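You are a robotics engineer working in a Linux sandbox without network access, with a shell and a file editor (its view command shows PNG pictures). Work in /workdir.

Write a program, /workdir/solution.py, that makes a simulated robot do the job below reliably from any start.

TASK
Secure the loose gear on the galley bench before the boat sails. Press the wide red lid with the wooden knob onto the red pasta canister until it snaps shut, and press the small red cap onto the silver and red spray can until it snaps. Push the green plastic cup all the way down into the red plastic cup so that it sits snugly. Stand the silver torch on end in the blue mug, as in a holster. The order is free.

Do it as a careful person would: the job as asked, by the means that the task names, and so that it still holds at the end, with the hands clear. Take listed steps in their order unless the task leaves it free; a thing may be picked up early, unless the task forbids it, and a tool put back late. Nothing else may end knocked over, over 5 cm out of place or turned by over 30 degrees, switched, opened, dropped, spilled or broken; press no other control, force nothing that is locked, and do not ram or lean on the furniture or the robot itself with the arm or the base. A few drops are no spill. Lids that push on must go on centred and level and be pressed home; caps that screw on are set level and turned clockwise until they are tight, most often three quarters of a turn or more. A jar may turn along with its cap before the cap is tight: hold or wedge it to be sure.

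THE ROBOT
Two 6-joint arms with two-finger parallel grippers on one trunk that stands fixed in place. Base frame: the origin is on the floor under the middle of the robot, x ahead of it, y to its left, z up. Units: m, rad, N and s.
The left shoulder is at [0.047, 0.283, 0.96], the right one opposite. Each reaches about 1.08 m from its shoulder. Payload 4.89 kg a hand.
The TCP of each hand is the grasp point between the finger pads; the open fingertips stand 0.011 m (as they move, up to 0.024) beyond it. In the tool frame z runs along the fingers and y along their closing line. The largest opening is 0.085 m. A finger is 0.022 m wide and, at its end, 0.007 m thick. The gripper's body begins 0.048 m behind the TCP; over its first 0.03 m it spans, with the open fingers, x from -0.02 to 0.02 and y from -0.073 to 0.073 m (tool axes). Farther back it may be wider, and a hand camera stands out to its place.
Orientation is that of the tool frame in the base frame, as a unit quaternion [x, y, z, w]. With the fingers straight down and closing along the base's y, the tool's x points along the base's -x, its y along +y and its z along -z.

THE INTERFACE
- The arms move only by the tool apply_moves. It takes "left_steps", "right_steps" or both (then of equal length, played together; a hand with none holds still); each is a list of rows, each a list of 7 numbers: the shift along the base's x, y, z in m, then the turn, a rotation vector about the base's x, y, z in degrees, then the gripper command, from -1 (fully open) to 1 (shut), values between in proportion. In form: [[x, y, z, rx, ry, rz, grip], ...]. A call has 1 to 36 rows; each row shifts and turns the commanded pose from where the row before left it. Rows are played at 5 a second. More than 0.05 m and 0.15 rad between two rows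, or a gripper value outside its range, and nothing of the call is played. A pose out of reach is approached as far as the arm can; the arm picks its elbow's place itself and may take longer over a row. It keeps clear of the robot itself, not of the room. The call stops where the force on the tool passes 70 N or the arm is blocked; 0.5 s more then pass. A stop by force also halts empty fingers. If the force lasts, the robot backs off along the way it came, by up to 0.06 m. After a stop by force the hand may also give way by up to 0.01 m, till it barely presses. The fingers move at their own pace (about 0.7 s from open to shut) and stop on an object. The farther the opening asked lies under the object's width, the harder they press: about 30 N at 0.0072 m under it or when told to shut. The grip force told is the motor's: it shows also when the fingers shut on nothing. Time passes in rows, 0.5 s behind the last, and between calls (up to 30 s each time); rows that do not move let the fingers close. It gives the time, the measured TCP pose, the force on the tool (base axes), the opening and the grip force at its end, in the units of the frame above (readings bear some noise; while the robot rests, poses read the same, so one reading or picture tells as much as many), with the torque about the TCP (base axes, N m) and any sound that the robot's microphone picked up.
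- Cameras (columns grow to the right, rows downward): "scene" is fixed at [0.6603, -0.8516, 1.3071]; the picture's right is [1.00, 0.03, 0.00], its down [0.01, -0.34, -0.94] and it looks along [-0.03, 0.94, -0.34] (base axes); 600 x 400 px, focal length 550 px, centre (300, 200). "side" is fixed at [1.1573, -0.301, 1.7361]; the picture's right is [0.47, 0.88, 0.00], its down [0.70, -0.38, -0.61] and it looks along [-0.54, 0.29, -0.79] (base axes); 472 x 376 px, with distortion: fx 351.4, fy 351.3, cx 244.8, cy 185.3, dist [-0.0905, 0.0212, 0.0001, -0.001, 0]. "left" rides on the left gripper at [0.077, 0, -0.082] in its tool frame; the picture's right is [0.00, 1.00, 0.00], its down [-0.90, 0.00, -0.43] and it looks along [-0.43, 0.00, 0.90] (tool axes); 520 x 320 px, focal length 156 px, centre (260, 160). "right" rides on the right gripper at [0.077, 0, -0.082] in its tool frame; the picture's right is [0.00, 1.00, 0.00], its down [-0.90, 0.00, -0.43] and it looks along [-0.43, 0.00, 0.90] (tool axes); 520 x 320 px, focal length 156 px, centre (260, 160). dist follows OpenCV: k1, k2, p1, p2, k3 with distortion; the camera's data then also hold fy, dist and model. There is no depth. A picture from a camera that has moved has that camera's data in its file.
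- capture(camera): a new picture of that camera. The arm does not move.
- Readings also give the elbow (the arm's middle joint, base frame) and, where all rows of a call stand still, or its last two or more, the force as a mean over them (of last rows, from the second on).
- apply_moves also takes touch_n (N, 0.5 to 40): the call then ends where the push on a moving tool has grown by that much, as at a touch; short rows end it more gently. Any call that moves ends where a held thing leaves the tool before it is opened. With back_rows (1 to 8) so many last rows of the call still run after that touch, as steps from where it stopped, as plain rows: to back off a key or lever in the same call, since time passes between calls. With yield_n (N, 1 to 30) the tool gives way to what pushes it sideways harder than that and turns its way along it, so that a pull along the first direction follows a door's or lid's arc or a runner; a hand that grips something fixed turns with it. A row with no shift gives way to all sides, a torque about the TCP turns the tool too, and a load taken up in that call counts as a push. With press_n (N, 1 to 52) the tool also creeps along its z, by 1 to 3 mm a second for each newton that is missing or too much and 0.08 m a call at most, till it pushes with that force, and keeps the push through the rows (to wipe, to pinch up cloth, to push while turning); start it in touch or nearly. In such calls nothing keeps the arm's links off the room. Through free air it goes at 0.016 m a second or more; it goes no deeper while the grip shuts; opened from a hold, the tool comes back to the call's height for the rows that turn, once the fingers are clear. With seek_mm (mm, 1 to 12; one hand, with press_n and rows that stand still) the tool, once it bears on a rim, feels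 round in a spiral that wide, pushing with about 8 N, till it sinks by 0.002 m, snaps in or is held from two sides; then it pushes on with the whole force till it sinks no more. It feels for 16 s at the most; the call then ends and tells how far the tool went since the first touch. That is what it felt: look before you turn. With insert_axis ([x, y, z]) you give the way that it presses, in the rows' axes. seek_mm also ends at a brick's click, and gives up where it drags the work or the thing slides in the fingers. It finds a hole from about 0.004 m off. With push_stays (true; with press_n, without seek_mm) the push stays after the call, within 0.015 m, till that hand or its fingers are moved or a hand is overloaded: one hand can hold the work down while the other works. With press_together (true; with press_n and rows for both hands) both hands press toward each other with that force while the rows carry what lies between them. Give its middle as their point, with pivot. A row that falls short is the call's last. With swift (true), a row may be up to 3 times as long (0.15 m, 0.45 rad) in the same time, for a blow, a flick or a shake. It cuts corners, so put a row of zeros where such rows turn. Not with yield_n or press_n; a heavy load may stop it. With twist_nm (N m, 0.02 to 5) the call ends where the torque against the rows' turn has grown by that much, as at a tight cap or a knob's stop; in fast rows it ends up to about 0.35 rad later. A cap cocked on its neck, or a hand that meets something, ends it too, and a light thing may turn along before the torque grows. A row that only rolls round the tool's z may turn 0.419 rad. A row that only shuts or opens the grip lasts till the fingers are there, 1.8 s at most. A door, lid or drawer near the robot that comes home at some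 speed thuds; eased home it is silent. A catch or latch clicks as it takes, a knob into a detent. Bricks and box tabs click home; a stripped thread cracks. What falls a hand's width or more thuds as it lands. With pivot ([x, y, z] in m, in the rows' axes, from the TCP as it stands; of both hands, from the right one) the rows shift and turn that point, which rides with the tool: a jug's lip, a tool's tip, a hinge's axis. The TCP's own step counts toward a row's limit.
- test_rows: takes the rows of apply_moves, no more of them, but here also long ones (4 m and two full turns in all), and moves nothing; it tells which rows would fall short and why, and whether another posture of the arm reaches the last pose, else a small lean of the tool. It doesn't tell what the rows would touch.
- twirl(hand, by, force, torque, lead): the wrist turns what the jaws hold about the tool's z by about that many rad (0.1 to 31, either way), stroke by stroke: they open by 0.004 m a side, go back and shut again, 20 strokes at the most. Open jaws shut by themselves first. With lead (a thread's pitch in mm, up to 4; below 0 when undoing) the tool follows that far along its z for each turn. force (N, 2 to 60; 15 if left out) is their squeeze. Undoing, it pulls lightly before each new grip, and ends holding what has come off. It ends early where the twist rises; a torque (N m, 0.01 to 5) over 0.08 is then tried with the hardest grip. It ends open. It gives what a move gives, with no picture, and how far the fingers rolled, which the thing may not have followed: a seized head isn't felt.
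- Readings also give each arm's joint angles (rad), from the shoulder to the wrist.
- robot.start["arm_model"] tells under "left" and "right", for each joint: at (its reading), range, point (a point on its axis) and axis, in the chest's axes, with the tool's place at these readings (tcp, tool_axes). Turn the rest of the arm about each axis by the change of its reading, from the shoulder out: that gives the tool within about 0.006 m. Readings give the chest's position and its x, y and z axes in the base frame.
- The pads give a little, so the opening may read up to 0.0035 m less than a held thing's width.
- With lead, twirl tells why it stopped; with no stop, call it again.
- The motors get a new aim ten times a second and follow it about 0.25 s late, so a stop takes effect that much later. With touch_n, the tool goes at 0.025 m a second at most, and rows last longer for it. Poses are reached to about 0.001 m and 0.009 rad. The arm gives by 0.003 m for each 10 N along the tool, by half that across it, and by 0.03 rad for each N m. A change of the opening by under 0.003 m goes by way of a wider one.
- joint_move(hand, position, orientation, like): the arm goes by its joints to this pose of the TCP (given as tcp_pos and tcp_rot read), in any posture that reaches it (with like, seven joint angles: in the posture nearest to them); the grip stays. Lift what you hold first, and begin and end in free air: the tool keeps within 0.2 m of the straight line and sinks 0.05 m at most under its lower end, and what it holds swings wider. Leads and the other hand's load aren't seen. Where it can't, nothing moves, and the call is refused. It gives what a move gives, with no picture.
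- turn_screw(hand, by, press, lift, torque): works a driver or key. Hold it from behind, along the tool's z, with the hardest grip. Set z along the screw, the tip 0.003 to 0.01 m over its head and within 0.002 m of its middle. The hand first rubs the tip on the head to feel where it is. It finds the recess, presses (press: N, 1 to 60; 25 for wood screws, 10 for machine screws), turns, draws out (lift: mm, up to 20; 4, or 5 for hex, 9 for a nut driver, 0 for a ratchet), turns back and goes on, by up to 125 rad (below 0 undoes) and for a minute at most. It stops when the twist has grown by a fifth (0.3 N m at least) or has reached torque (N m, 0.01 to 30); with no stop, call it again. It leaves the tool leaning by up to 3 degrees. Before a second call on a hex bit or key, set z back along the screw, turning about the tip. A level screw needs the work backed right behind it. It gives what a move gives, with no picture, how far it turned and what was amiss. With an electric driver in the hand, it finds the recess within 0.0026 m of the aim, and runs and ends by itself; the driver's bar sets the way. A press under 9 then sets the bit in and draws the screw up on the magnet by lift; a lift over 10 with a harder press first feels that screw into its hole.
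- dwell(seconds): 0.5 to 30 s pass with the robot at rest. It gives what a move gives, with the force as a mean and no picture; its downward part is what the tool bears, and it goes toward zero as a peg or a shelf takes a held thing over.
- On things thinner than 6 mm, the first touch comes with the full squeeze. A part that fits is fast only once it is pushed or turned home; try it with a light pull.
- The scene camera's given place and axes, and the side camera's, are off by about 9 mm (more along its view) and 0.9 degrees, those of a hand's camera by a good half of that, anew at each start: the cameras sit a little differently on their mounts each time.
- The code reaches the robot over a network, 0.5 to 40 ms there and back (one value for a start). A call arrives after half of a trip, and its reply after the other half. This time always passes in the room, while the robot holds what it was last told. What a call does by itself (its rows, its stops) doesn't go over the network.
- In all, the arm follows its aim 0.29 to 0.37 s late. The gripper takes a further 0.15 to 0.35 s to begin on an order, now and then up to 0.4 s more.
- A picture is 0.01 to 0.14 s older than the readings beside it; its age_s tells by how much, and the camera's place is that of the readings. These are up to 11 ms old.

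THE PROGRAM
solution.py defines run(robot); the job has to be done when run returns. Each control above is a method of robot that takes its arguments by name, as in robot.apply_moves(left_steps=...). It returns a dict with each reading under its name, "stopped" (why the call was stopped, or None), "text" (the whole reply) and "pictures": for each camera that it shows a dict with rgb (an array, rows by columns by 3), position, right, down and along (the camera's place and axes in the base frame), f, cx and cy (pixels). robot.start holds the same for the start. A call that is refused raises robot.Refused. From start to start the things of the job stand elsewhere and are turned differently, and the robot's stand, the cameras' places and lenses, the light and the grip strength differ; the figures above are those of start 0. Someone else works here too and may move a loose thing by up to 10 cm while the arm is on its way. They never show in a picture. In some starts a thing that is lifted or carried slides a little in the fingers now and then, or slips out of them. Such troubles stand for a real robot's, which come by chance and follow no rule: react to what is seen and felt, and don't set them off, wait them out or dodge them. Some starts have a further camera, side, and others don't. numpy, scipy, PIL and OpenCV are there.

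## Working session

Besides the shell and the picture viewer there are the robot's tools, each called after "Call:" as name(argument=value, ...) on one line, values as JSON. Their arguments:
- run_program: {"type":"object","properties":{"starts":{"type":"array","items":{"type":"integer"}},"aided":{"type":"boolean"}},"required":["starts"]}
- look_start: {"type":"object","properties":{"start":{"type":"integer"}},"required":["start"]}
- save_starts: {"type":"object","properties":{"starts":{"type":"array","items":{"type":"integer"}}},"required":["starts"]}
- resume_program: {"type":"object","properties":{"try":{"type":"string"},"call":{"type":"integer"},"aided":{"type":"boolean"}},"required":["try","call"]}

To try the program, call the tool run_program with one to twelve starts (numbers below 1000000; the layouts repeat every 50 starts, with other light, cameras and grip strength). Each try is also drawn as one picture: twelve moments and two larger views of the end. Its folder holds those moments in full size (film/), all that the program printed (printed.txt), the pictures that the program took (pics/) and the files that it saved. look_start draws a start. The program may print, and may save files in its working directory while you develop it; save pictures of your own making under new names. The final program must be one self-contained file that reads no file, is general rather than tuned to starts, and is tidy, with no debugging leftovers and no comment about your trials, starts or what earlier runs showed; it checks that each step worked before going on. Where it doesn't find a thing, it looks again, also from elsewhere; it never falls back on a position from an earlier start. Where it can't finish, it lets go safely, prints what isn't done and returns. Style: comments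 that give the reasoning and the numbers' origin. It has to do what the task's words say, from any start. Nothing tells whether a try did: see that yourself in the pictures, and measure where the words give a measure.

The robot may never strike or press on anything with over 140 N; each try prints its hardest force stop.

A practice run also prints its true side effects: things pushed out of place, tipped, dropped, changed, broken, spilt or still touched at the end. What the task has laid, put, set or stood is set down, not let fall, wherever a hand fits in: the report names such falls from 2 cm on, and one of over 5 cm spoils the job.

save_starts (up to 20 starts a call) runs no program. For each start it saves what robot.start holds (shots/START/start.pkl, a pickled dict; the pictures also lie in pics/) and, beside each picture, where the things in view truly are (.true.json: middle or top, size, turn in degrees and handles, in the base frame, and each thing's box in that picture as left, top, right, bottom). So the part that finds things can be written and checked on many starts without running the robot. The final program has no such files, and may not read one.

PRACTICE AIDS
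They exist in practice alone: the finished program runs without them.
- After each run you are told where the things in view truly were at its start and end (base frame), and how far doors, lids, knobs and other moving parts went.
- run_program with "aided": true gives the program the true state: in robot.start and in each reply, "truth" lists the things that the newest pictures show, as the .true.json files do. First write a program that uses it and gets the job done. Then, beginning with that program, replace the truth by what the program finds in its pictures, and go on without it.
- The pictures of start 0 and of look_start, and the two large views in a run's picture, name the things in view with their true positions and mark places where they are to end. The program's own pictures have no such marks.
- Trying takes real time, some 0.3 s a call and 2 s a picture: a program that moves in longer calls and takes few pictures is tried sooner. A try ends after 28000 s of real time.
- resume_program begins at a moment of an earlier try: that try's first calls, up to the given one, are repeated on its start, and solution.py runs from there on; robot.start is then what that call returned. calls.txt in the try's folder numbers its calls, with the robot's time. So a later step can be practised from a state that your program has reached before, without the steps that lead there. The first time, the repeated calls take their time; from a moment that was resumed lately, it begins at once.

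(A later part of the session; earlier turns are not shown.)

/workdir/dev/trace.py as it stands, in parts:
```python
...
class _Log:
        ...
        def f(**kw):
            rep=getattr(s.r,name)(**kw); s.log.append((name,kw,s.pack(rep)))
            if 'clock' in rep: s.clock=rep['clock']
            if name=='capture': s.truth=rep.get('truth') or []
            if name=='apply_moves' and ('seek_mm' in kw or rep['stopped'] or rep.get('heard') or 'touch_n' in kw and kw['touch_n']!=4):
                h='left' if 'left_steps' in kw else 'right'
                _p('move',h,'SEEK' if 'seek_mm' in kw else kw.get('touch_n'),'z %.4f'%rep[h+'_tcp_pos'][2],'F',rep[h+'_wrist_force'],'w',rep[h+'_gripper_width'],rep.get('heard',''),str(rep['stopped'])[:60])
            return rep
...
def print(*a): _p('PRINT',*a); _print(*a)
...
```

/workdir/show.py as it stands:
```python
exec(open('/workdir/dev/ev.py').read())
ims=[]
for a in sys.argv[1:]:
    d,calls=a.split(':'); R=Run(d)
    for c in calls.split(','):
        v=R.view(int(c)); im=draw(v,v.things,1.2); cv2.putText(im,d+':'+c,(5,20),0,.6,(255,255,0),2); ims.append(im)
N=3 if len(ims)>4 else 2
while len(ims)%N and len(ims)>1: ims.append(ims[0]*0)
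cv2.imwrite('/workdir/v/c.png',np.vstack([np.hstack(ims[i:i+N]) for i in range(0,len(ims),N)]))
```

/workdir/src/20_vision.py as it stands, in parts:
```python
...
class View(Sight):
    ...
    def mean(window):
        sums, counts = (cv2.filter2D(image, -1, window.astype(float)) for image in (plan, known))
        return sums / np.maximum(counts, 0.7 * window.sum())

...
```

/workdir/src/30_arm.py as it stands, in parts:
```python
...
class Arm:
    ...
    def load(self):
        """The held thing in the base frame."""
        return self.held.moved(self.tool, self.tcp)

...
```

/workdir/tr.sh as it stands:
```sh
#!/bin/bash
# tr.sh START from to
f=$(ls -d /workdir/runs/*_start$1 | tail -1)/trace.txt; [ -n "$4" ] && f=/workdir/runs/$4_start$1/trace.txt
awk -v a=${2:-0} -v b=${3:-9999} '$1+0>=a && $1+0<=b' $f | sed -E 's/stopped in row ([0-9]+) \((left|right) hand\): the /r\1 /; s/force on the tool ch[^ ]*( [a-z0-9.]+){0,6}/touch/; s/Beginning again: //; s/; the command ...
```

```bash
cd /workdir; ./sum.py 071 | sed -E 's/.*\| ([0-9]+:cup\/L SETDOWN <)/\1/' ; for s in 200 212 222; do echo == $s; ./tr.sh $s | sed -n '/WALL/,$p' | grep -E "WALL|PEEL|peeled|LAY|low_over|cloth_place|TIDY|PRINT|move (right|left) (4|40|None|3) |SETDOWN" | cut -c1-130| head -36; done
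```

```text
113:cup/L SETDOWN <132:dish cloth has caught on green cup.> WALL PEEL LAY <156:dish cloth is out of reach.> SETDOWN | 170:cup/L T[-3.2 -0.5 1.1] TIDYF <361:Not done: put dish cloth, which came up with green c> | 881.6s cpu 33
123:cup/L SETDOWN <143:dish cloth has caught on green cup.> WALL PEEL LAY SETDOWN | 180:cup/R T[-2.6 0.2 0.9] LAY TIDYT | 531.1s cpu 23
92:cup/L SETDOWN <110:dish cloth has caught on green cup.> WALL PEEL LAY SETDOWN | 147:cup/R T[-2.2 -0. 1.2] LAY LAY LAY TIDYF <314:Not done: put dish cloth, which came up with green c> | 771.1s cpu 27
97:cup/L SETDOWN <116:dish cloth has caught on green cup.> WALL PEEL PEEL PEEL <159:left arm fell short.> SETDOWN | 173:cup/R T[-2.8 -0. 1.4] LAY LAY TIDYF <303:Not done: put dish cloth, which came up with green c> | 760.3s cpu 26
151:cup/L SETDOWN <170:dish cloth has caught on green cup.> WALL <176:green cup is not where it was.> | 228:cup/L <232:green cup is not where it was.> WALL <269:touch> WALL <278:touch> WALL <284:green cup is not where it was.> | 336:cup/L <340:green cup is not where it was.> WALL <374:green cup is not where it was.> WALL <409:green cup is not where it was.> WALL <443:green cup is not where it was.> <449:Not done: push green cup into red cup.> TIDYT | 1138.4s cpu 67
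97:cup/L SETDOWN <116:dish cloth has caught on green cup.> WALL PEEL LAY SETDOWN | 155:cup/L T[-2.6 0.2 0.6] LAY LAY LAY LAY TIDYT | 611.7s cpu 23
131:cup/L SETDOWN <150:dish cloth has caught on green cup.> WALL PEEL LAY SETDOWN | 188:cup/R T[-2.2 -0.3 2.1] LAY LAY TIDYT | 639.2s cpu 27
106:cup/L SETDOWN <125:dish cloth has caught on green cup.> WALL PEEL LAY <148:right arm has no clear way.> SETDOWN | 162:cup/R <178:red cup is not where it was.> SETDOWN <200:green cup met red cup too early.> | 203:cup/R <206:green cup is not where it was.> <237:green cup is not to be seen.> <262:green cup is not to be seen.> <287:green cup is not to be seen.> <312:green cup is not to be seen.> <337:green cup is not to be seen.> <343:Not done: push green cup into red cup.> LAY LAY LAY LAY LAY TIDYF <442:Not done: put dish cloth, which came up with green c> | 1021.9s cpu 51
== 200
135 311.8 WALL left [872.4 281.6 918 ] [80 0]
147 338.3 PEEL 0.12 0.01 foot [573.5 288.1 1294.5] cloth [572 307 1215]
152 366.5 move right 40 z 1.2894 F [0.3, 1.6, -0.2] w 0.002 None
153 370.7 move right 4 z 1.2892 F [0.0, 1.8, -1.1] w 0.002 r4 touch
154 384.8 move right 40 z 1.5772 F [-1.0, 0.2, 0.3] w 0.002 None
155 388.7 peeled True [522.7 94.9 1578.4] w [0.0056, 0.002] f 7.3
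156 391.3 LAY w 0.002 tcp [522.7 94.9 1578.4] cloth [572 307 1215]
156 391.3 PRINT the dish cloth is out of reach.
160 396.4 SETDOWN [700 -10 910] [0 0 1]
200 474.9 cloth_place False true []
221 527.4 cloth_place [1002.8 -67 ] true []
228 545.3 cloth_place False true []
249 596.9 cloth_place [995.9 -62.4] true []
256 614.3 cloth_place False true []
277 667.8 cloth_place [993.5 -65.1] true []
284 685.7 cloth_place False true []
305 738.9 cloth_place [1007 -55.4] true []
312 756.2 cloth_place False true []
333 810.0 cloth_place [1003.7 -78.5] true []
340 826.9 cloth_place False true []
361 879.4 cloth_place [1001.4 -62.4] true []
361 879.4 TIDY False
361 879.4 PRINT Not done: put the dish cloth, which came up with the green cup, back in its place.
== 212
113 231.9 WALL left [871.9 290.6 918 ] [80 0]
124 255.9 PEEL 0.12 0.01 foot [573.2 286.6 1291.1] cloth [565 303 1204]
129 281.3 move right 40 z 1.2849 F [0.3, 0.5, -1.3] w 0.0027 None
130 283.3 move right 4 z 1.2852 F [0.4, 2.2, -1.1] w 0.0027 r3 touch
131 294.1 move right 40 z 1.5204 F [1.0, 0.0, 0.1] w 0.0027 None
132 298.7 peeled True [523.3 93.1 1520.6] w [0.0058, 0.0027] f 42.2
133 301.3 LAY w 0.0027 tcp [523.3 93.1 1520.6] cloth [565 303 1204]
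133 301.3 low_over right [933.6 237.9 860 ] [853.1 123.4 900 ] [80 45]
135 314.7 move right 3 z 0.8995 F [0.4, 0.9, 1.6] w 0.0027 None
137 318.8 SETDOWN [700 30 910] [0 0 1]
182 414.3 cloth_place False true []
203 469.0 cloth_place [1010.2 -66.1] true []
203 469.0 low_over left [1010.2 -66.1 860 ] [924.4 17.8 900 ] [20 45]
206 485.8 move left 3 z 0.9488 F [-0.2, -0.7, 1.1] w 0.0599 r10 touch
209 489.7 LAY w 0.0 tcp [925 17.2 954.8] cloth []
209 489.7 low_over left [933.6 237.9 860 ] [933.6 237.9 900 ] [310 37.5]
211 498.7 move left 3 z 0.9000 F [0.3, 0.1, -0.9] w 0.0 None
219 510.6 cloth_place False true []
240 567.0 cloth_place [997.8 -63.2] true []
240 567.0 low_over left [997.8 -63.2 860 ] [912.7 21.3 900 ] [20 45]
243 587.9 move left 3 z 0.8812 F [1.1, -0.3, -0.3] w 0.0597 r27 touch
246 592.4 LAY w 0.0 tcp [911.9 21 940.9] cloth []
246 592.4 low_over left [933.6 237.9 860 ] [933.6 237.9 900 ] [310 37.5]
248 600.8 move left 3 z 0.9009 F [-0.2, -0.5, 0.2] w 0.0 None
256 613.5 cloth_place False true []
277 668.9 cloth_place [1003.8 -58.5] true []
277 668.9 low_over left [1003.8 -58.5 860 ] [903.6 39.2 900 ] [30 45]
280 688.9 move left 3 z 0.8812 F [0.2, -1.2, 1.2] w 0.0604 r27 touch
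283 693.8 LAY w 0.0001 tcp [904.5 39.4 940.8] cloth []
283 693.8 low_over left [933.6 237.9 860 ] [933.6 237.9 900 ] [310 37.5]
285 702.4 move left 3 z 0.8996 F [-0.2, -0.2, -0.6] w 0.0001 None
293 714.2 cloth_place False true []
314 769.2 cloth_place False true []
314 769.2 TIDY False
314 769.2 PRINT Not done: put the dish cloth, which came up with the green cup, back in its place.
== 222
119 244.8 WALL left [823.4 238.1 918 ] [30 0]
130 267.9 PEEL 0.12 0.01 foot [576.5 291.7 1293.6] cloth [568 292 1231]
135 296.5 move right 40 z 1.2887 F [0.4, -0.5, 0.0] w 0.003 None
136 299.3 move right 4 z 1.2882 F [-0.6, 2.9, -0.3] w 0.003 r3 touch
137 307.4 move right 40 z 1.4306 F [-0.1, 1.6, -13.7] w 0.003 r12 touch
139 311.9 peeled False [525.4 97.6 1432.6] w [0.0057, 0.085] f 0.0
140 311.9 PEEL 0.09 0.0 foot [573.4 282.7 1310.9] cloth [553 258 1249]
145 333.4 move right 40 z 1.3065 F [1.2, 2.5, -1.4] w 0.0042 None
146 335.3 move right 4 z 1.3058 F [0.4, 2.3, -1.0] w 0.0042 r2 touch
147 340.4 move right 40 z 1.3830 F [-1.3, 1.8, -8.5] w 0.0042 r9 touch
149 344.6 peeled False [521.5 88.3 1385.3] w [0.0057, 0.085] f 0.0
150 344.6 PEEL 0.12 0.03 foot [567.1 273.4 1325.4] cloth [559 250 1274]
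155 368.9 move right 40 z 1.3206 F [0.0, 0.3, 0.3] w 0.0018 None
156 372.6 move right 4 z 1.3207 F [-0.2, 3.2, 0.2] w 0.0018 r4 touch
157 385.9 move right 40 z 1.5952 F [-0.1, -0.7, -1.1] w 0.0018 None
158 389.9 peeled True [515.9 79.8 1594.9] w [0.0057, 0.0018] f 40.7
159 392.6 PRINT the left arm fell short.
163 397.8 SETDOWN [700 -10 910] [0 0 1]
208 494.8 cloth_place False true []
229 550.5 cloth_place [897.8 -106.4] true []
229 550.5 low_over left [897.8 -106.4 860 ] [897.8 -106.4 900 ] [110 -60]
232 569.8 move left 3 z 0.9233 F [0.7, 0.2, 1.2] w 0.0601 r16 touch
235 574.7 LAY w 0.0 tcp [898.4 -106 940.2] cloth []
235 574.7 low_over left [831.2 188.3 860 ] [831.2 188.3 900 ] [130 -22.5]
237 582.0 move left 3 z 0.8999 F [0.1, -0.1, -0.6] w 0.0 None
245 599.4 cloth_place False true []
266 654.0 cloth_place [898.8 -111.4] true []
266 654.0 low_over left [898.8 -111.4 860 ] [898.8 -111.4 900 ] [110 -60]
269 672.5 move left 3 z 0.9210 F [1.2, 0.7, 0.5] w 0.0604 r17 touch
272 677.1 LAY w 0.0001 tcp [899.1 -110.8 940.1] cloth []
272 677.1 low_over left [831.2 188.3 860 ] [831.2 188.3 900 ] [130 -22.5]
274 684.5 move left 3 z 0.9001 F [0.4, -0.9, -0.1] w 0.0001 None
282 701.4 cloth_place False true []
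303 758.3 cloth_place False true []
303 758.3 TIDY False
303 758.3 PRINT Not done: put the dish cloth, which came up with the green cup, back in its place.
```

```bash
cd /workdir; for s in 237 242 249; do echo == $s; ./tr.sh $s | sed -n '/TAKE green/,$p' | grep -E "WALL|PEEL|peeled|LAY|low_over|cloth_place|TIDY|PRINT|move (right|left) (4|40|None|3) |SETDOWN|letgo|confirm green|find green" | cut -c1-140| head -34; done
```

```text
== 237
155 356.4 confirm green cup at [789 230 910] err [0.7 -0 -1 ] tilt 0.0/0 n 152 sup 0.86
157 359.8 confirm green cup at [788 230 910] err [0.2 0.1 -1 ] tilt 0.0/0 n 161 sup 0.89
159 362.6 confirm green cup at [788 230 910] err [0.1 0.2 -1 ] tilt 0.0/0 n 138 sup 0.83
163 366.1 SETDOWN [789.4 229.6 910 ] [0 0 1]
168 376.1 letgo [789.9 230 958 ] [10.1 22.5] foot-goal [0.1 0.3 5.6] f 31.0
170 379.0 PRINT the dish cloth has caught on the green cup.
173 383.2 WALL left [778.5 259.7 918 ] [20 0]
176 388.0 PRINT the green cup is not where it was.
228 526.8 find green cup at [754 227 910] err [-14.1 -1.5 -6 ] tilt 0.0/20 [0 0 1] 0.36
232 544.2 PRINT the green cup is not where it was.
262 619.7 find green cup at [754 228 910] err [-13.5 -1.1 -6 ] tilt 0.0/20 [0 0 1] 0.43
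262 619.7 WALL left [754.5 259.9 918 ] [0 0]
266 637.8 confirm green cup at [754 228 910] err [-13.9 -0.7 -6 ] tilt 0.0/20 n 123 sup 0.62
268 641.1 confirm green cup at [754 228 910] err [-14.2 -0.6 -6 ] tilt 0.0/20 n 124 sup 0.56
269 644.9 move left 4 z 0.9291 F [-0.1, 0.1, 0.0] w 0.0199 r5 touch 
269 644.9 PRINT the left arm was stopped: r5 touch
272 649.5 WALL left [733.2 253 918 ] [40 0]
275 653.9 confirm green cup at [749 232 910] err [-15.5 -0.4 -6 ] tilt 0.0/21 n 122 sup 0.47
277 657.2 confirm green cup at [749 231 910] err [-15.9 -0.7 -6 ] tilt 0.0/21 n 123 sup 0.43
278 660.6 move left 4 z 0.9408 F [0.1, -0.2, 0.4] w 0.0203 r3 touch 
278 660.6 PRINT the left arm was stopped: r3 touch
281 665.2 WALL left [717.6 236.9 918 ] [80 0]
284 669.5 PRINT the green cup is not where it was.
314 746.0 find green cup at [750 236 910] err [-14.8 2.2 -6 ] tilt 0.0/22 [0 0 1] 0.34
336 811.2 find green cup at [750 236 910] err [-15 1.8 -6 ] tilt 0.0/22 [0 0 1] 0.47
340 829.1 PRINT the green cup is not where it was.
370 907.1 find green cup at [752 237 910] err [-13.2 2.8 -6 ] tilt 0.0/22 [0 0 1] 0.36
370 907.1 WALL left [727.3 216.2 918 ] [130 0]
374 925.7 PRINT the green cup is not where it was.
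405 1005.3 find green cup at [750 236 910] err [-14.8 2 -6 ] tilt 0.0/22 [0 0 1] 0.40
405 1005.3 WALL left [766.2 208.2 918 ] [210 0]
409 1023.9 PRINT the green cup is not where it was.
439 1099.3 find green cup at [750 236 910] err [-15 1.8 -6 ] tilt 0.0/22 [0 0 1] 0.49
439 1099.3 WALL left [780.1 224.9 918 ] [250 0]
== 242
100 212.3 confirm green cup at [843 256 910] err [1.5 0.8 -1 ] tilt 0.0/0 n 145 sup 0.93
102 215.6 confirm green cup at [842 256 910] err [1.2 0.9 -1 ] tilt 0.0/0 n 154 sup 0.90
104 218.5 confirm green cup at [842 256 910] err [1.2 0.9 -1 ] tilt 0.0/0 n 142 sup 0.86
109 223.5 SETDOWN [841.7 256.5 910 ] [0 0 1]
114 232.0 letgo [842.5 256.3 953 ] [-40 14.9] foot-goal [0.7 -0.2 0.9] f 41.1
116 234.9 PRINT the dish cloth has caught on the green cup.
119 239.2 WALL left [817.2 235.9 918 ] [130 0]
123 249.6 confirm green cup at [846 259 910] err [3.1 2.6 -2 ] tilt 0.0/2 n 114 sup 0.87
125 252.9 confirm green cup at [846 259 910] err [2.8 2.6 -2 ] tilt 0.0/2 n 118 sup 0.76
127 257.1 confirm green cup at [845 258 910] err [2.2 1.9 -2 ] tilt 0.0/2 n 91 sup 0.66
132 271.4 PEEL 0.12 0.01 foot [575.3 285.3 1295.2] cloth [556 302 1209]
137 296.7 move right 40 z 1.2911 F [1.0, 1.6, -0.6] w 0.0034 None
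138 299.6 move right 4 z 1.2905 F [0.3, 3.0, 0.4] w 0.0034 r3 touch
139 311.6 move right 40 z 1.5463 F [0.8, -0.6, -0.3] w 0.0034 None
140 316.0 peeled True [523.2 91.6 1546.6] w [0.0056, 0.0034] f 41.1
141 318.7 LAY w 0.0034 tcp [523.2 91.6 1546.6] cloth [556 302 1209]
141 318.7 low_over right [885.3 237.8 860 ] [863.7 204.2 900 ] [30 52.5]
143 333.7 move right 3 z 0.8985 F [0.8, 0.5, 0.5] w 0.0034 None
145 338.0 SETDOWN [700 -10 910] [0 0 1]
151 358.3 letgo [698.5 15.7 917.2] [0.2 -5.8] foot-goal [-0 0.5 1.8] f 39.2
158 368.7 confirm green cup at [699 -10 910] err [1.3 0.6 -0 ] tilt 0.0/0 n 133 sup 0.94
160 372.0 confirm green cup at [699 -10 910] err [1.2 0.5 0 ] tilt 0.0/0 n 145 sup 0.95
162 374.8 confirm green cup at [699 -10 910] err [1 0.5 -0 ] tilt 0.0/0 n 142 sup 0.94
176 400.7 letgo [800.2 44.7 996.1] [-10 7.4] foot-goal [0.4 0.8 -0.5] f 40.7
188 420.9 cloth_place [884.7 262.7] true [883 249 878]
188 420.9 low_over left [884.7 262.7 860 ] [884.7 262.7 900 ] [320 45]
190 428.6 move left 3 z 0.9384 F [-0.2, -1.6, 0.3] w 0.0599 r13 touch
193 432.6 LAY w 0.0 tcp [886 263.1 946.4] cloth [883 249 878]
193 432.6 low_over left [885.3 237.8 860 ] [885.3 237.8 900 ] [120 -45]
196 446.1 move left 3 z 0.9031 F [-0.8, -0.8, 0.5] w 0.0 r5 touch 
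205 468.8 cloth_place [891.4 268.2] true [888 255 875]
205 468.8 low_over left [891.4 268.2 860 ] [891.4 268.2 900 ] [320 45]
207 476.1 move left 3 z 0.9460 F [0.2, 0.0, -0.2] w 0.0602 r11 touch
210 480.1 LAY w 0.0 tcp [891.8 269 953.5] cloth [888 255 875]
== 249
109 224.6 confirm green cup at [873 239 910] err [1.2 0.2 -1 ] tilt 0.0/0 n 158 sup 0.88
111 227.8 confirm green cup at [873 239 910] err [0.9 0.2 -1 ] tilt 0.0/0 n 162 sup 0.91
113 230.6 confirm green cup at [873 239 910] err [0.8 0.1 -1 ] tilt 0.0/0 n 133 sup 0.90
118 235.3 SETDOWN [872.7 238.8 910 ] [0 0 1]
123 244.1 letgo [872.5 238.1 953.1] [0.2 29.9] foot-goal [0 -0.8 0.9] f 39.8
125 246.9 PRINT the dish cloth has caught on the green cup.
128 251.0 WALL left [848.2 259.3 918 ] [50 0]
131 257.1 confirm green cup at [874 236 910] err [2.4 -0.7 -2 ] tilt 0.0/2 n 125 sup 0.87
133 260.2 confirm green cup at [874 236 910] err [2.4 -0.6 -2 ] tilt 0.0/2 n 133 sup 0.80
135 264.4 confirm green cup at [874 237 910] err [1.9 -0.4 -2 ] tilt 0.0/2 n 108 sup 0.76
139 275.1 PEEL 0.12 0.01 foot [576 286.2 1294.3] cloth [567 267 1221]
144 300.6 move right 40 z 1.2878 F [1.9, 8.7, -2.2] w 0.0067 None
145 301.9 move right 4 z 1.2882 F [1.5, 4.9, -1.2] w 0.0067 r2 touch
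146 311.5 move right 40 z 1.5014 F [0.3, -0.1, -0.1] w 0.0064 None
147 316.4 peeled True [524.9 92.2 1501.4] w [0.0056, 0.0064] f 25.5
148 319.0 LAY w 0.0064 tcp [524.9 92.2 1501.4] cloth [567 267 1221]
148 319.0 low_over right [883.4 237.8 860 ] [851.1 187.2 900 ] [180 -60]
148 319.0 PRINT the right arm has no clear way.
152 324.1 SETDOWN [700 -10 910] [0 0 1]
158 342.2 letgo [723 -23.7 918.6] [-120.1 0.1] foot-goal [0.4 -0.7 3.6] f 37.8
166 360.4 confirm green cup at [700 -8 910] err [1 1.5 -0 ] tilt 0.0/0 n 125 sup 0.52
168 363.6 confirm green cup at [700 -8 910] err [0.8 2 -0 ] tilt 0.0/0 n 141 sup 0.49
170 366.4 confirm green cup at [699 -5 910] err [0.8 2.1 -0 ] tilt 0.0/0 n 144 sup 0.47
178 378.5 PRINT the red cup is not where it was.
192 400.0 move right 4 z 1.0575 F [-0.3, 0.0, 0.6] w 0.0717 r4 touch
193 401.4 SETDOWN [740 -50 910] [0 0 1]
198 410.6 letgo [740.8 -52.3 965.7] [-40.2 -0.2] foot-goal [-0.5 -0.6 10.8] f 36.3
200 413.4 PRINT the green cup met the red cup too early.
206 421.3 PRINT the green cup is not where it was.
237 501.8 PRINT the green cup is not to be seen.
262 567.5 PRINT the green cup is not to be seen.
287 636.4 PRINT the green cup is not to be seen.
312 704.5 PRINT the green cup is not to be seen.
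337 773.3 PRINT the green cup is not to be seen.
```

```bash
cd /workdir; ls runs/071_start242 runs/071_start242/film | head -40; cat > /tmp/cl2.py <<'E'
import pickle,sys,cv2,numpy as np
ims=[]
for d in sys.argv[1:]:
    L=pickle.load(open('/workdir/runs/'+d+'/log.pkl','rb'))[0]
    seen=[(i,t) for i,e in enumerate(L) for t in e[2].get('truth') or [] if t['name']=='dish cloth']
    print(d,seen[0][0],{k:v for k,v in seen[0][1].items() if k in('centre','size')},'->',seen[-1][0],{k:v for k,v in seen[-1][1].items() if k in ('centre','size')})
    caps=[(i,e) for i,e in enumerate(L) if e[0]=='capture']
    i,e=caps[-2]; p=list(e[2]['pictures'].values())[0]; im=cv2.imdecode(p['rgb'],1)[...,::-1].copy(); cv2.putText(im,d+':%d'%i,(5,20),0,.6,(255,255,0),2); ims.append(im)
print(seen[-1][1].keys())
while len(ims)%3: ims.append(ims[0]*0)
cv2.imwrite('/workdir/v/c.png',np.vstack([np.hstack(ims[i:i+3]) for i in range(0,len(ims),3)]))
E
python3 /tmp/cl2.py 071_start242 071_start244 071_start207 070_start224 071_start237 071_start249
```

```text
runs/071_start242:
calls.txt
film
film.png
log.pkl
pics
printed.txt
solution.py
trace.txt

runs/071_start242/film:
00_0s.png
01_33s.png
02_77s.png
03_96s.png
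04_126s.png
05_159s.png
06_202s.png
07_257s.png
08_334s.png
09_393s.png
10_491s.png
11_612s.png
071_start242 4 {'centre': [0.89, 0.231, 0.862]} -> 258 {'centre': [0.891, 0.257, 0.874]}
071_start244 4 {'centre': [0.89, 0.231, 0.862]} -> 276 {'centre': [0.88, 0.234, 0.877]}
071_start207 2 {'centre': [0.84, 0.181, 0.862]} -> 232 {'centre': [0.833, 0.19, 0.875]}
070_start224 2 {'centre': [0.84, 0.181, 0.862]} -> 358 {'centre': [0.84, 0.198, 0.873]}
071_start237 2 {'centre': [0.84, 0.181, 0.862]} -> 457 {'centre': [0.83, 0.204, 0.867]}
071_start249 4 {'centre': [0.89, 0.231, 0.862]} -> 444 {'centre': [0.833, 0.229, 0.887]}
dict_keys(['name', 'centre', 'corners', 'top_z'])
```

View /workdir/v/c.png

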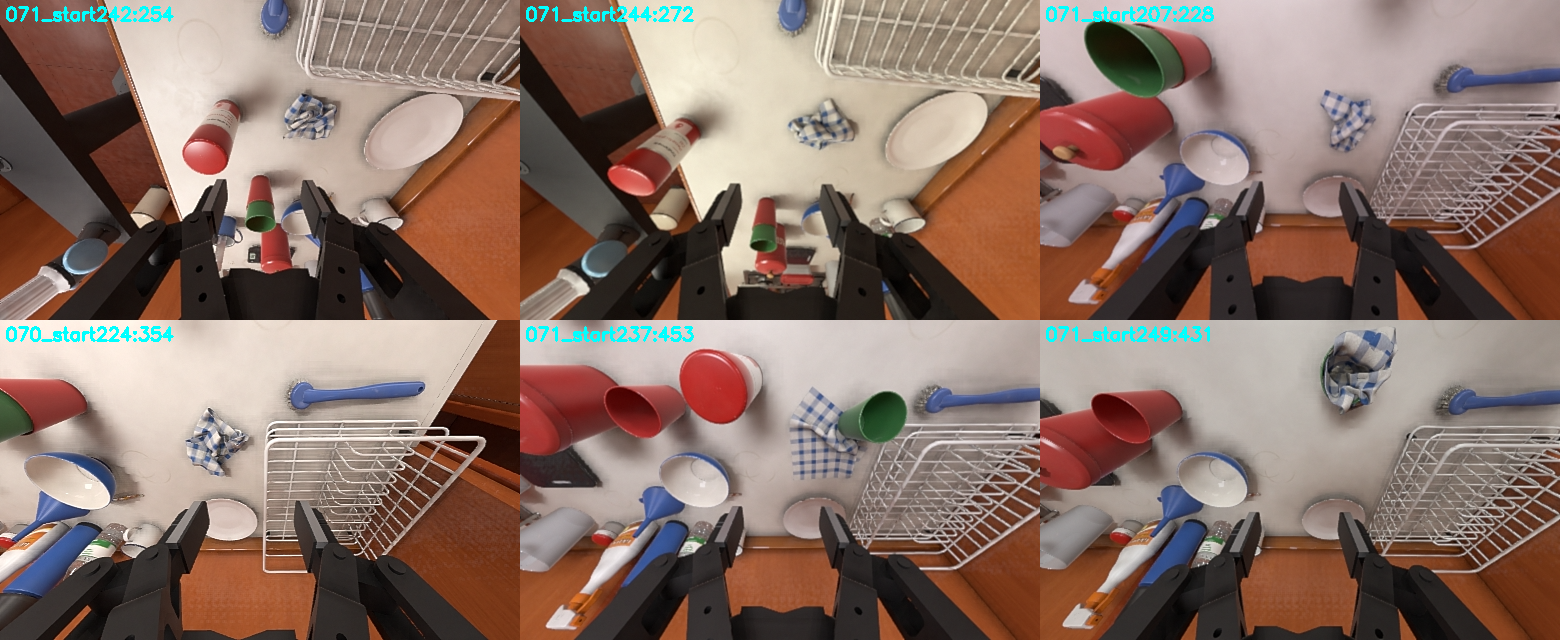

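```bash
cd /workdir; python3 - <<'E'
import pickle,numpy as np
np.set_printoptions(precision=0,suppress=True,linewidth=200)
for d in '071_start242 071_start244 071_start207 070_start244 070_start224 071_start237 071_start249'.split():
    L=pickle.load(open('/workdir/runs/'+d+'/log.pkl','rb'))[0]
    seen=[t for i,e in enumerate(L) for t in e[2].get('truth') or [] if t['name']=='dish cloth']
    a,b=seen[0],seen[-1]; A,B=np.array(a['corners'])*1000,np.array(b['corners'])*1000
    print(d,'centre',(np.array(b['centre'])-a['centre'])*1000,'corner mean',(B-A).mean(0),'corners-home',(B-np.array(a['centre'])*1000)[:,:2].tolist(),'moved',np.linalg.norm(B-A,axis=1),b['top_z'])
E
./tr.sh 242 186 | grep -E "LAY|cloth_place|move left 3|TIDY"; ./tr.sh 237 159 176; ./tr.sh 212 133 150
```

```text
071_start242 centre [ 1. 26. 12.] corner mean [ 4. 32. 17.] corners-home [[49.0, 62.0], [-34.0, 84.0], [-53.0, -16.0], [56.0, -6.0]] moved [189. 156. 151. 206.] 0.908
071_start244 centre [-10.   3.  15.] corner mean [-9.  2.  8.] corners-home [[68.0, -15.0], [-6.0, 69.0], [-89.0, 3.0], [-4.0, -52.0]] moved [113. 131. 119. 131.] 0.91
071_start207 centre [-7.  9. 13.] corner mean [-8. -0. 10.] corners-home [[66.0, 26.0], [-64.0, 44.0], [-80.0, -48.0], [49.0, -25.0]] moved [150. 195. 171. 191.] 0.91
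070_start244 centre [-4.  5. 11.] corner mean [-3.  8. 11.] corners-home [[81.0, -36.0], [10.0, 75.0], [-71.0, 39.0], [-29.0, -51.0]] moved [ 87. 115.  92. 111.] 0.916
070_start224 centre [ 0. 17. 11.] corner mean [-4. 20. 14.] corners-home [[70.0, 4.0], [-35.0, 95.0], [-80.0, 21.0], [34.0, -39.0]] moved [127. 157. 105. 171.] 0.902
071_start237 centre [-10.  23.   5.] corner mean [-3. 19.  2.] corners-home [[100.0, -63.0], [82.0, 88.0], [-64.0, 85.0], [-124.0, -37.0]] moved [54. 43. 62. 80.] 0.9
071_start249 centre [-57.  -2.  25.] corner mean [-71.  -3.  30.] corners-home [[-14.0, -45.0], [-25.0, 49.0], [-117.0, 24.0], [-123.0, -42.0]] moved [152. 164.  98.  79.] 0.934
188 420.9 cloth_place [884.7 262.7] true [883 249 878]
190 428.6 move left 3 z 0.9384 F [-0.2, -1.6, 0.3] w 0.0599 r13 touch
193 432.6 LAY w 0.0 tcp [886 263.1 946.4] cloth [883 249 878]
196 446.1 move left 3 z 0.9031 F [-0.8, -0.8, 0.5] w 0.0 r5 touch 
205 468.8 cloth_place [891.4 268.2] true [888 255 875]
207 476.1 move left 3 z 0.9460 F [0.2, 0.0, -0.2] w 0.0602 r11 touch
210 480.1 LAY w 0.0 tcp [891.8 269 953.5] cloth [888 255 875]
213 493.9 move left 3 z 0.9030 F [0.5, -2.0, 0.5] w 0.0 r6 touch 
222 516.4 cloth_place [890.4 269.2] true [889 255 875]
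224 523.4 move left 3 z 0.9471 F [0.4, -0.5, 0.7] w 0.06 r11 touch
227 527.4 LAY w 0.0 tcp [889.6 269.1 954.5] cloth [889 255 875]
230 541.4 move left 3 z 0.9019 F [0.7, -0.5, 0.0] w 0.0 r6 touch 
239 564.0 cloth_place [892.1 269.5] true [890 257 875]
242 575.2 move left 3 z 0.9583 F [1.0, -1.7, -0.1] w 0.0604 r8 touch 
245 579.2 LAY w 0.0 tcp [892.2 270.2 965.1] cloth [890 257 875]
247 586.6 move left 3 z 0.9022 F [-0.3, -0.5, 0.3] w 0.0 r7 touch 
256 609.8 cloth_place [894.2 268.9] true [891 257 874]
256 609.8 TIDY True
159 362.6 confirm green cup at [788 230 910] err [0.1 0.2 -1 ] tilt 0.0/0 n 138 sup 0.83
162 366.1 load green cup at [789 230 935] err [0.3 -0.4 -0.9] tilt 0.1/0 held [35.7 0 85.2] seen [0.1 1 -1.8] 1.00 [] w 0.0723
163 366.1 SETDOWN [789.4 229.6 910 ] [0 0 1]
165 369.4 load green cup at [789 229 971] err [0.2 0.3 -0.7] tilt 0.1/0 held [35.7 0 85.2] seen [-0.3 0.6 -1.5] 1.00 [] w 0.0723
167 372.4 load green cup at [790 229 934] err [0.7 0 -0.8] tilt 0.1/0 held [35.7 0 85.2] seen [-0.1 0.8 -1.4] 0.99 [] w 0.0723
168 376.1 move left 2.5 z 0.9580 F [0.1, -0.8, 0.7] w 0.0723 r15 touch
168 376.1 letgo [789.9 230 958 ] [10.1 22.5] foot-goal [0.1 0.3 5.6] f 31.0
170 379.0 PRINT the dish cloth has caught on the green cup.
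173 383.2 WALL left [778.5 259.7 918 ] [20 0]
176 388.0 PRINT the green cup is not where it was.
133 301.3 LAY w 0.0027 tcp [523.3 93.1 1520.6] cloth [565 303 1204]
133 301.3 low_over right [933.6 237.9 860 ] [853.1 123.4 900 ] [80 45]
135 314.7 move right 3 z 0.8995 F [0.4, 0.9, 1.6] w 0.0027 None
137 318.8 SETDOWN [700 30 910] [0 0 1]
140 329.8 load green cup at [697 32 969] err [-1.1 1.3 -0.1] tilt 7.7/8 held [-7.3 -25.7 55.6] seen [-0 0 -0] 0.95 [] w 0.0069
142 331.9 load green cup at [697 34 935] err [-1.9 0.7 0.4] tilt 4.8/4 held [-7.3 -25.7 55.6] seen [0.5 0.1 -0.3] 0.93 [] w 0.0069
143 336.3 move left 2.5 z 0.9175 F [-0.1, -0.3, -0.2] w 0.0069 r19 touch
143 336.3 letgo [717 11.4 917.5] [-140.1 -5.8] foot-goal [-1.1 0.4 1.7] f 40.8
147 341.7 TAKE green cup right [700 30 952] [30 0]
```

```bash
cd /workdir; ls runs/071_start212/film; python3 show.py 071_start212:140,142 071_start237:162,165,167,176 2>&1 | tail -3; grep -n "" runs/071_start222/calls.txt | sed -n 158,163p | cut -c1-300; python3 - <<'E'
import pickle
L=pickle.load(open('/workdir/runs/071_start222/log.pkl','rb'))[0]
print(L[159][2]['text'][:900])
L=pickle.load(open('/workdir/runs/071_start237/log.pkl','rb'))[0]
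print([(i,L[i][0]) for i in range(159,178)])
L=pickle.load(open('/workdir/runs/071_start212/log.pkl','rb'))[0]
print([(i,L[i][0],L[i][2].get('clock')) for i in range(133,148)])
E
```

```text
00_0s.png
01_33s.png
02_76s.png
03_104s.png
04_136s.png
05_176s.png
06_238s.png
07_315s.png
08_395s.png
09_503s.png
10_627s.png
11_771s.png
158:158 389.9 s apply_moves
159:159 392.6 s apply_moves
160:160 394.1 s dwell
161:161 395.0 s apply_moves
162:162 396.9 s apply_moves
163:163 397.8 s apply_moves
clock: 392.6
left_tcp_pos: [0.5542, 0.511, 1.3285]
left_tcp_rot: [0.694, 0.717, -0.053, 0.04]
left_wrist_force: [0.9, 0.9, -0.1]
left_ft_torque: [-0.01, -0.01, -0.03]
left_gripper_width: 0.0056
left_grasp_force: 40.8
left_joint angles: [-0.506, 0.131, 0.0, 0.92, 0.97, 1.464, -2.049]
left_elbow: [0.1108, 0.4447, 1.3821]
right_tcp_pos: [0.5163, 0.0798, 1.5946]
right_tcp_rot: [-0.43, 0.561, 0.431, 0.56]
right_wrist_force: [-0.8, -0.8, -1.0]
right_ft_torque: [0.02, 0.0, 0.0]
right_gripper_width: 0.0018
right_grasp_force: 41.0
right_joint angles: [0.309, 0.194, 0.0, 1.073, 2.836, 0.572, 0.0]
right_elbow: [0.1365, -0.3888, 1.3746]
left joints allow a turn about the tool's z of: [0.873, -5.061]
chest position: [0.0, 0.0001, 0.96]
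chest axes: [[1.0, 0.0, 0.0], [0.0, 1.0, 0.0], [0.0, 0.0, 1.0]]
[(159, 'capture'), (160, 'apply_moves'), (161, 'apply_moves'), (162, 'capture'), (163, 'capture'), (164, 'apply_moves'), (165, 'capture'), (166, 'apply_moves'), (167, 'capture'), (168, 'apply_moves'), (169, 'apply_moves'), (170, 'apply_moves'), (171, 'dwell'), (172, 'apply_moves'), (173, 'apply_moves'), (174, 'apply_moves'), (175, 'apply_moves'), (176, 'capture'), (177, 'dwell')]
[(133, 'apply_moves', 301.3), (134, 'apply_moves', 306.2), (135, 'apply_moves', 314.7), (136, 'apply_moves', 316.3), (137, 'apply_moves', 318.8), (138, 'apply_moves', 324.3), (139, 'apply_moves', 329.8), (140, 'capture', None), (141, 'apply_moves', 331.9), (142, 'capture', None), (143, 'apply_moves', 336.3), (144, 'apply_moves', 337.5), (145, 'apply_moves', 339.0), (146, 'apply_moves', 339.8), (147, 'apply_moves', 341.7)]
```

```bash
cd /workdir; python3 - <<'E'
import cv2,numpy as np,glob
a=cv2.imread('v/c.png'); fs=['runs/071_start212/film/07_315s.png']+[f for s in ('249','200','222') for f in sorted(glob.glob('runs/071_start%s/film/*'%s)) if 315<int(f.split('_')[-1][:-5])<440][:2]
print(fs); ims=[cv2.resize(cv2.imread(f),(624,416)) for f in fs]
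while len(ims)<3: ims.append(ims[0]*0)
cv2.imwrite('v/d.png',np.vstack([a,np.hstack(ims[:3])]))
E
```

```text
['runs/071_start212/film/07_315s.png', 'runs/071_start249/film/07_434s.png', 'runs/071_start200/film/07_329s.png']
```

View /workdir/v/d.png

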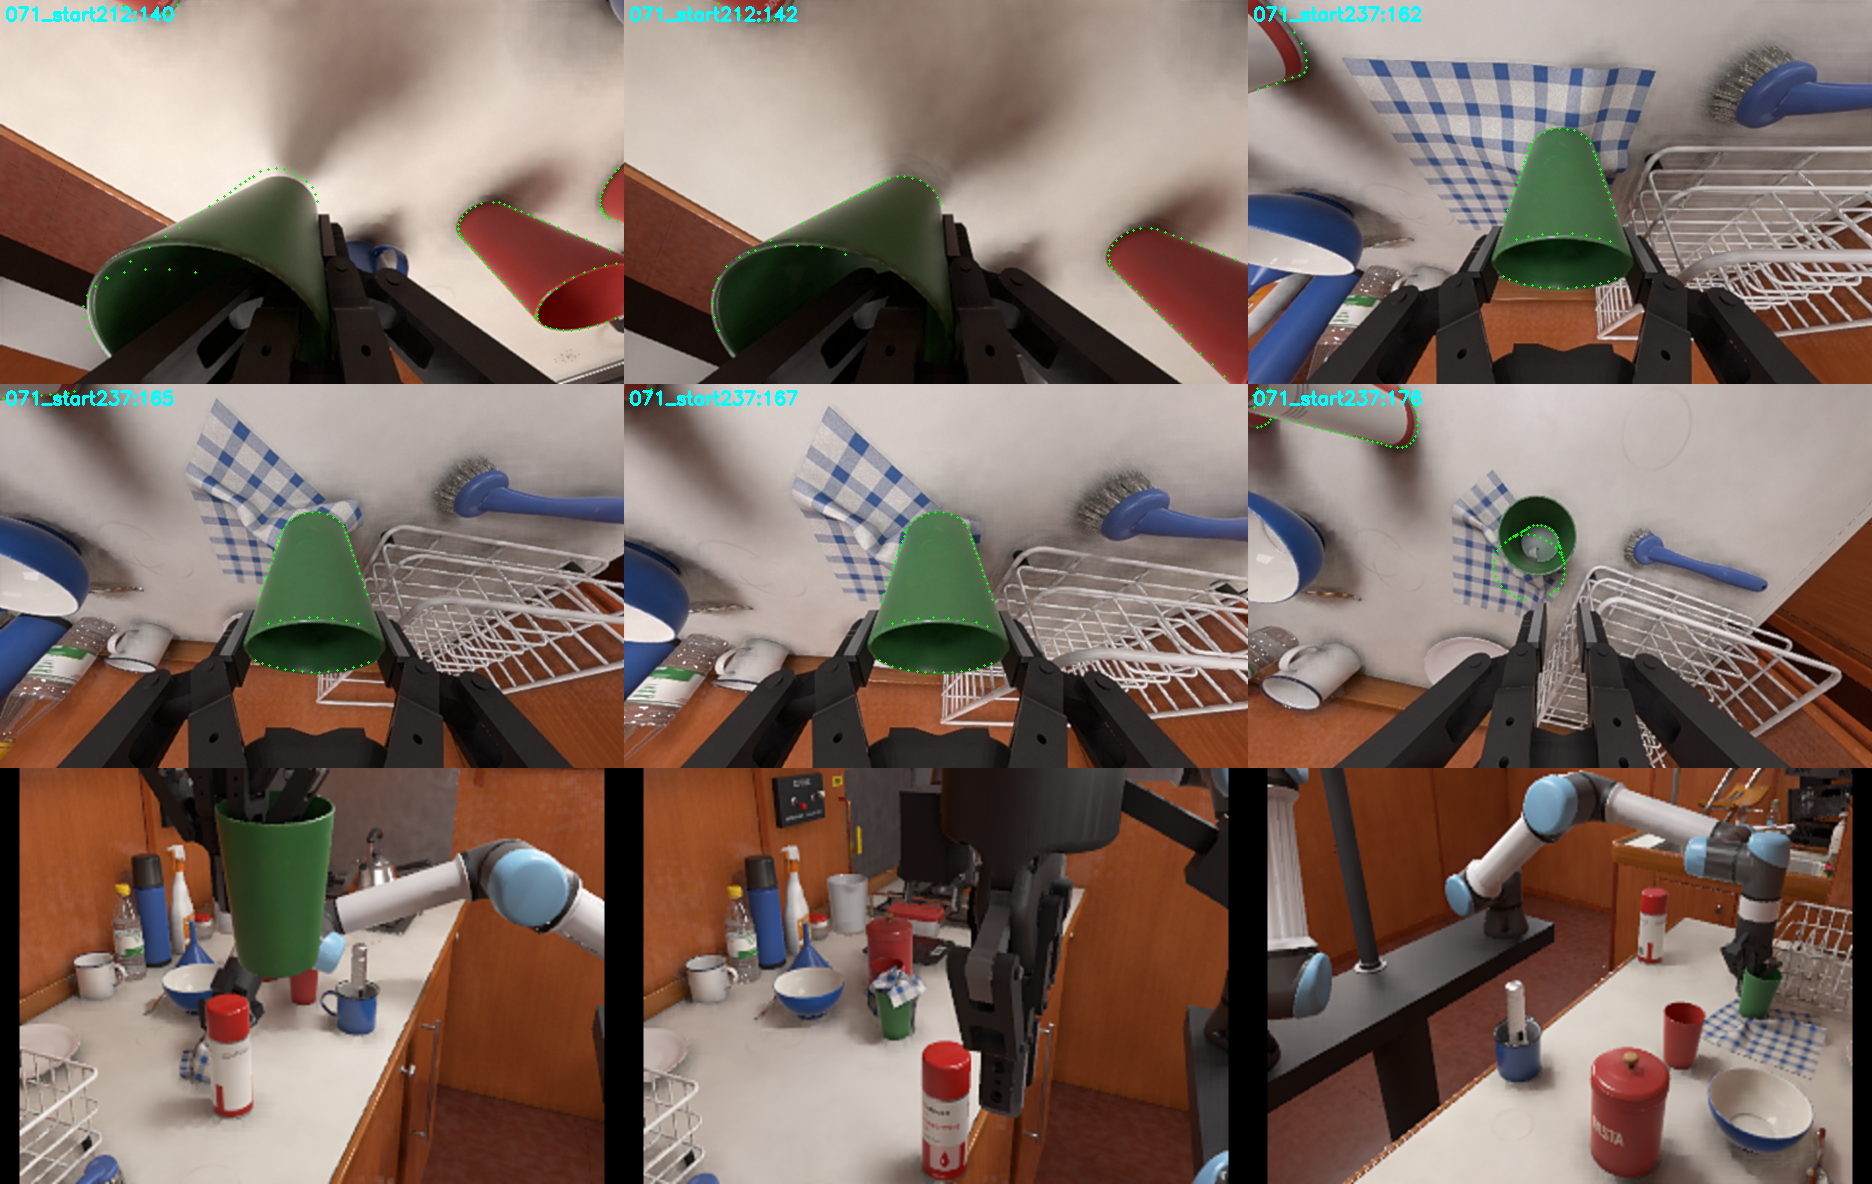

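```bash
cd /workdir; python3 - <<'E'
import pickle,cv2,numpy as np
ims=[]
for d,after,n in (('249',160,3),('212',147,1),('200',170,1),('222',173,1)):
    L=pickle.load(open('/workdir/runs/071_start%s/log.pkl'%d,'rb'))[0]
    caps=[(i,e) for i,e in enumerate(L) if e[0]=='capture' and i>after][:n]
    for i,e in caps:
        c,p=list(e[2]['pictures'].items())[0]; im=cv2.imdecode(p['rgb'],1)[...,::-1].copy(); cv2.putText(im,d+':%d %s'%(i,c),(5,20),0,.6,(255,255,0),2); ims.append(im)
    print(d,[(i,e[2].get('heard')) for i,e in enumerate(L) if e[2].get('heard') and i>130])
cv2.imwrite('/workdir/v/c.png',np.vstack([np.hstack(ims[i:i+3]) for i in range(0,len(ims),3)]))
E
```

```text
249 []
212 []
200 []
222 []
```

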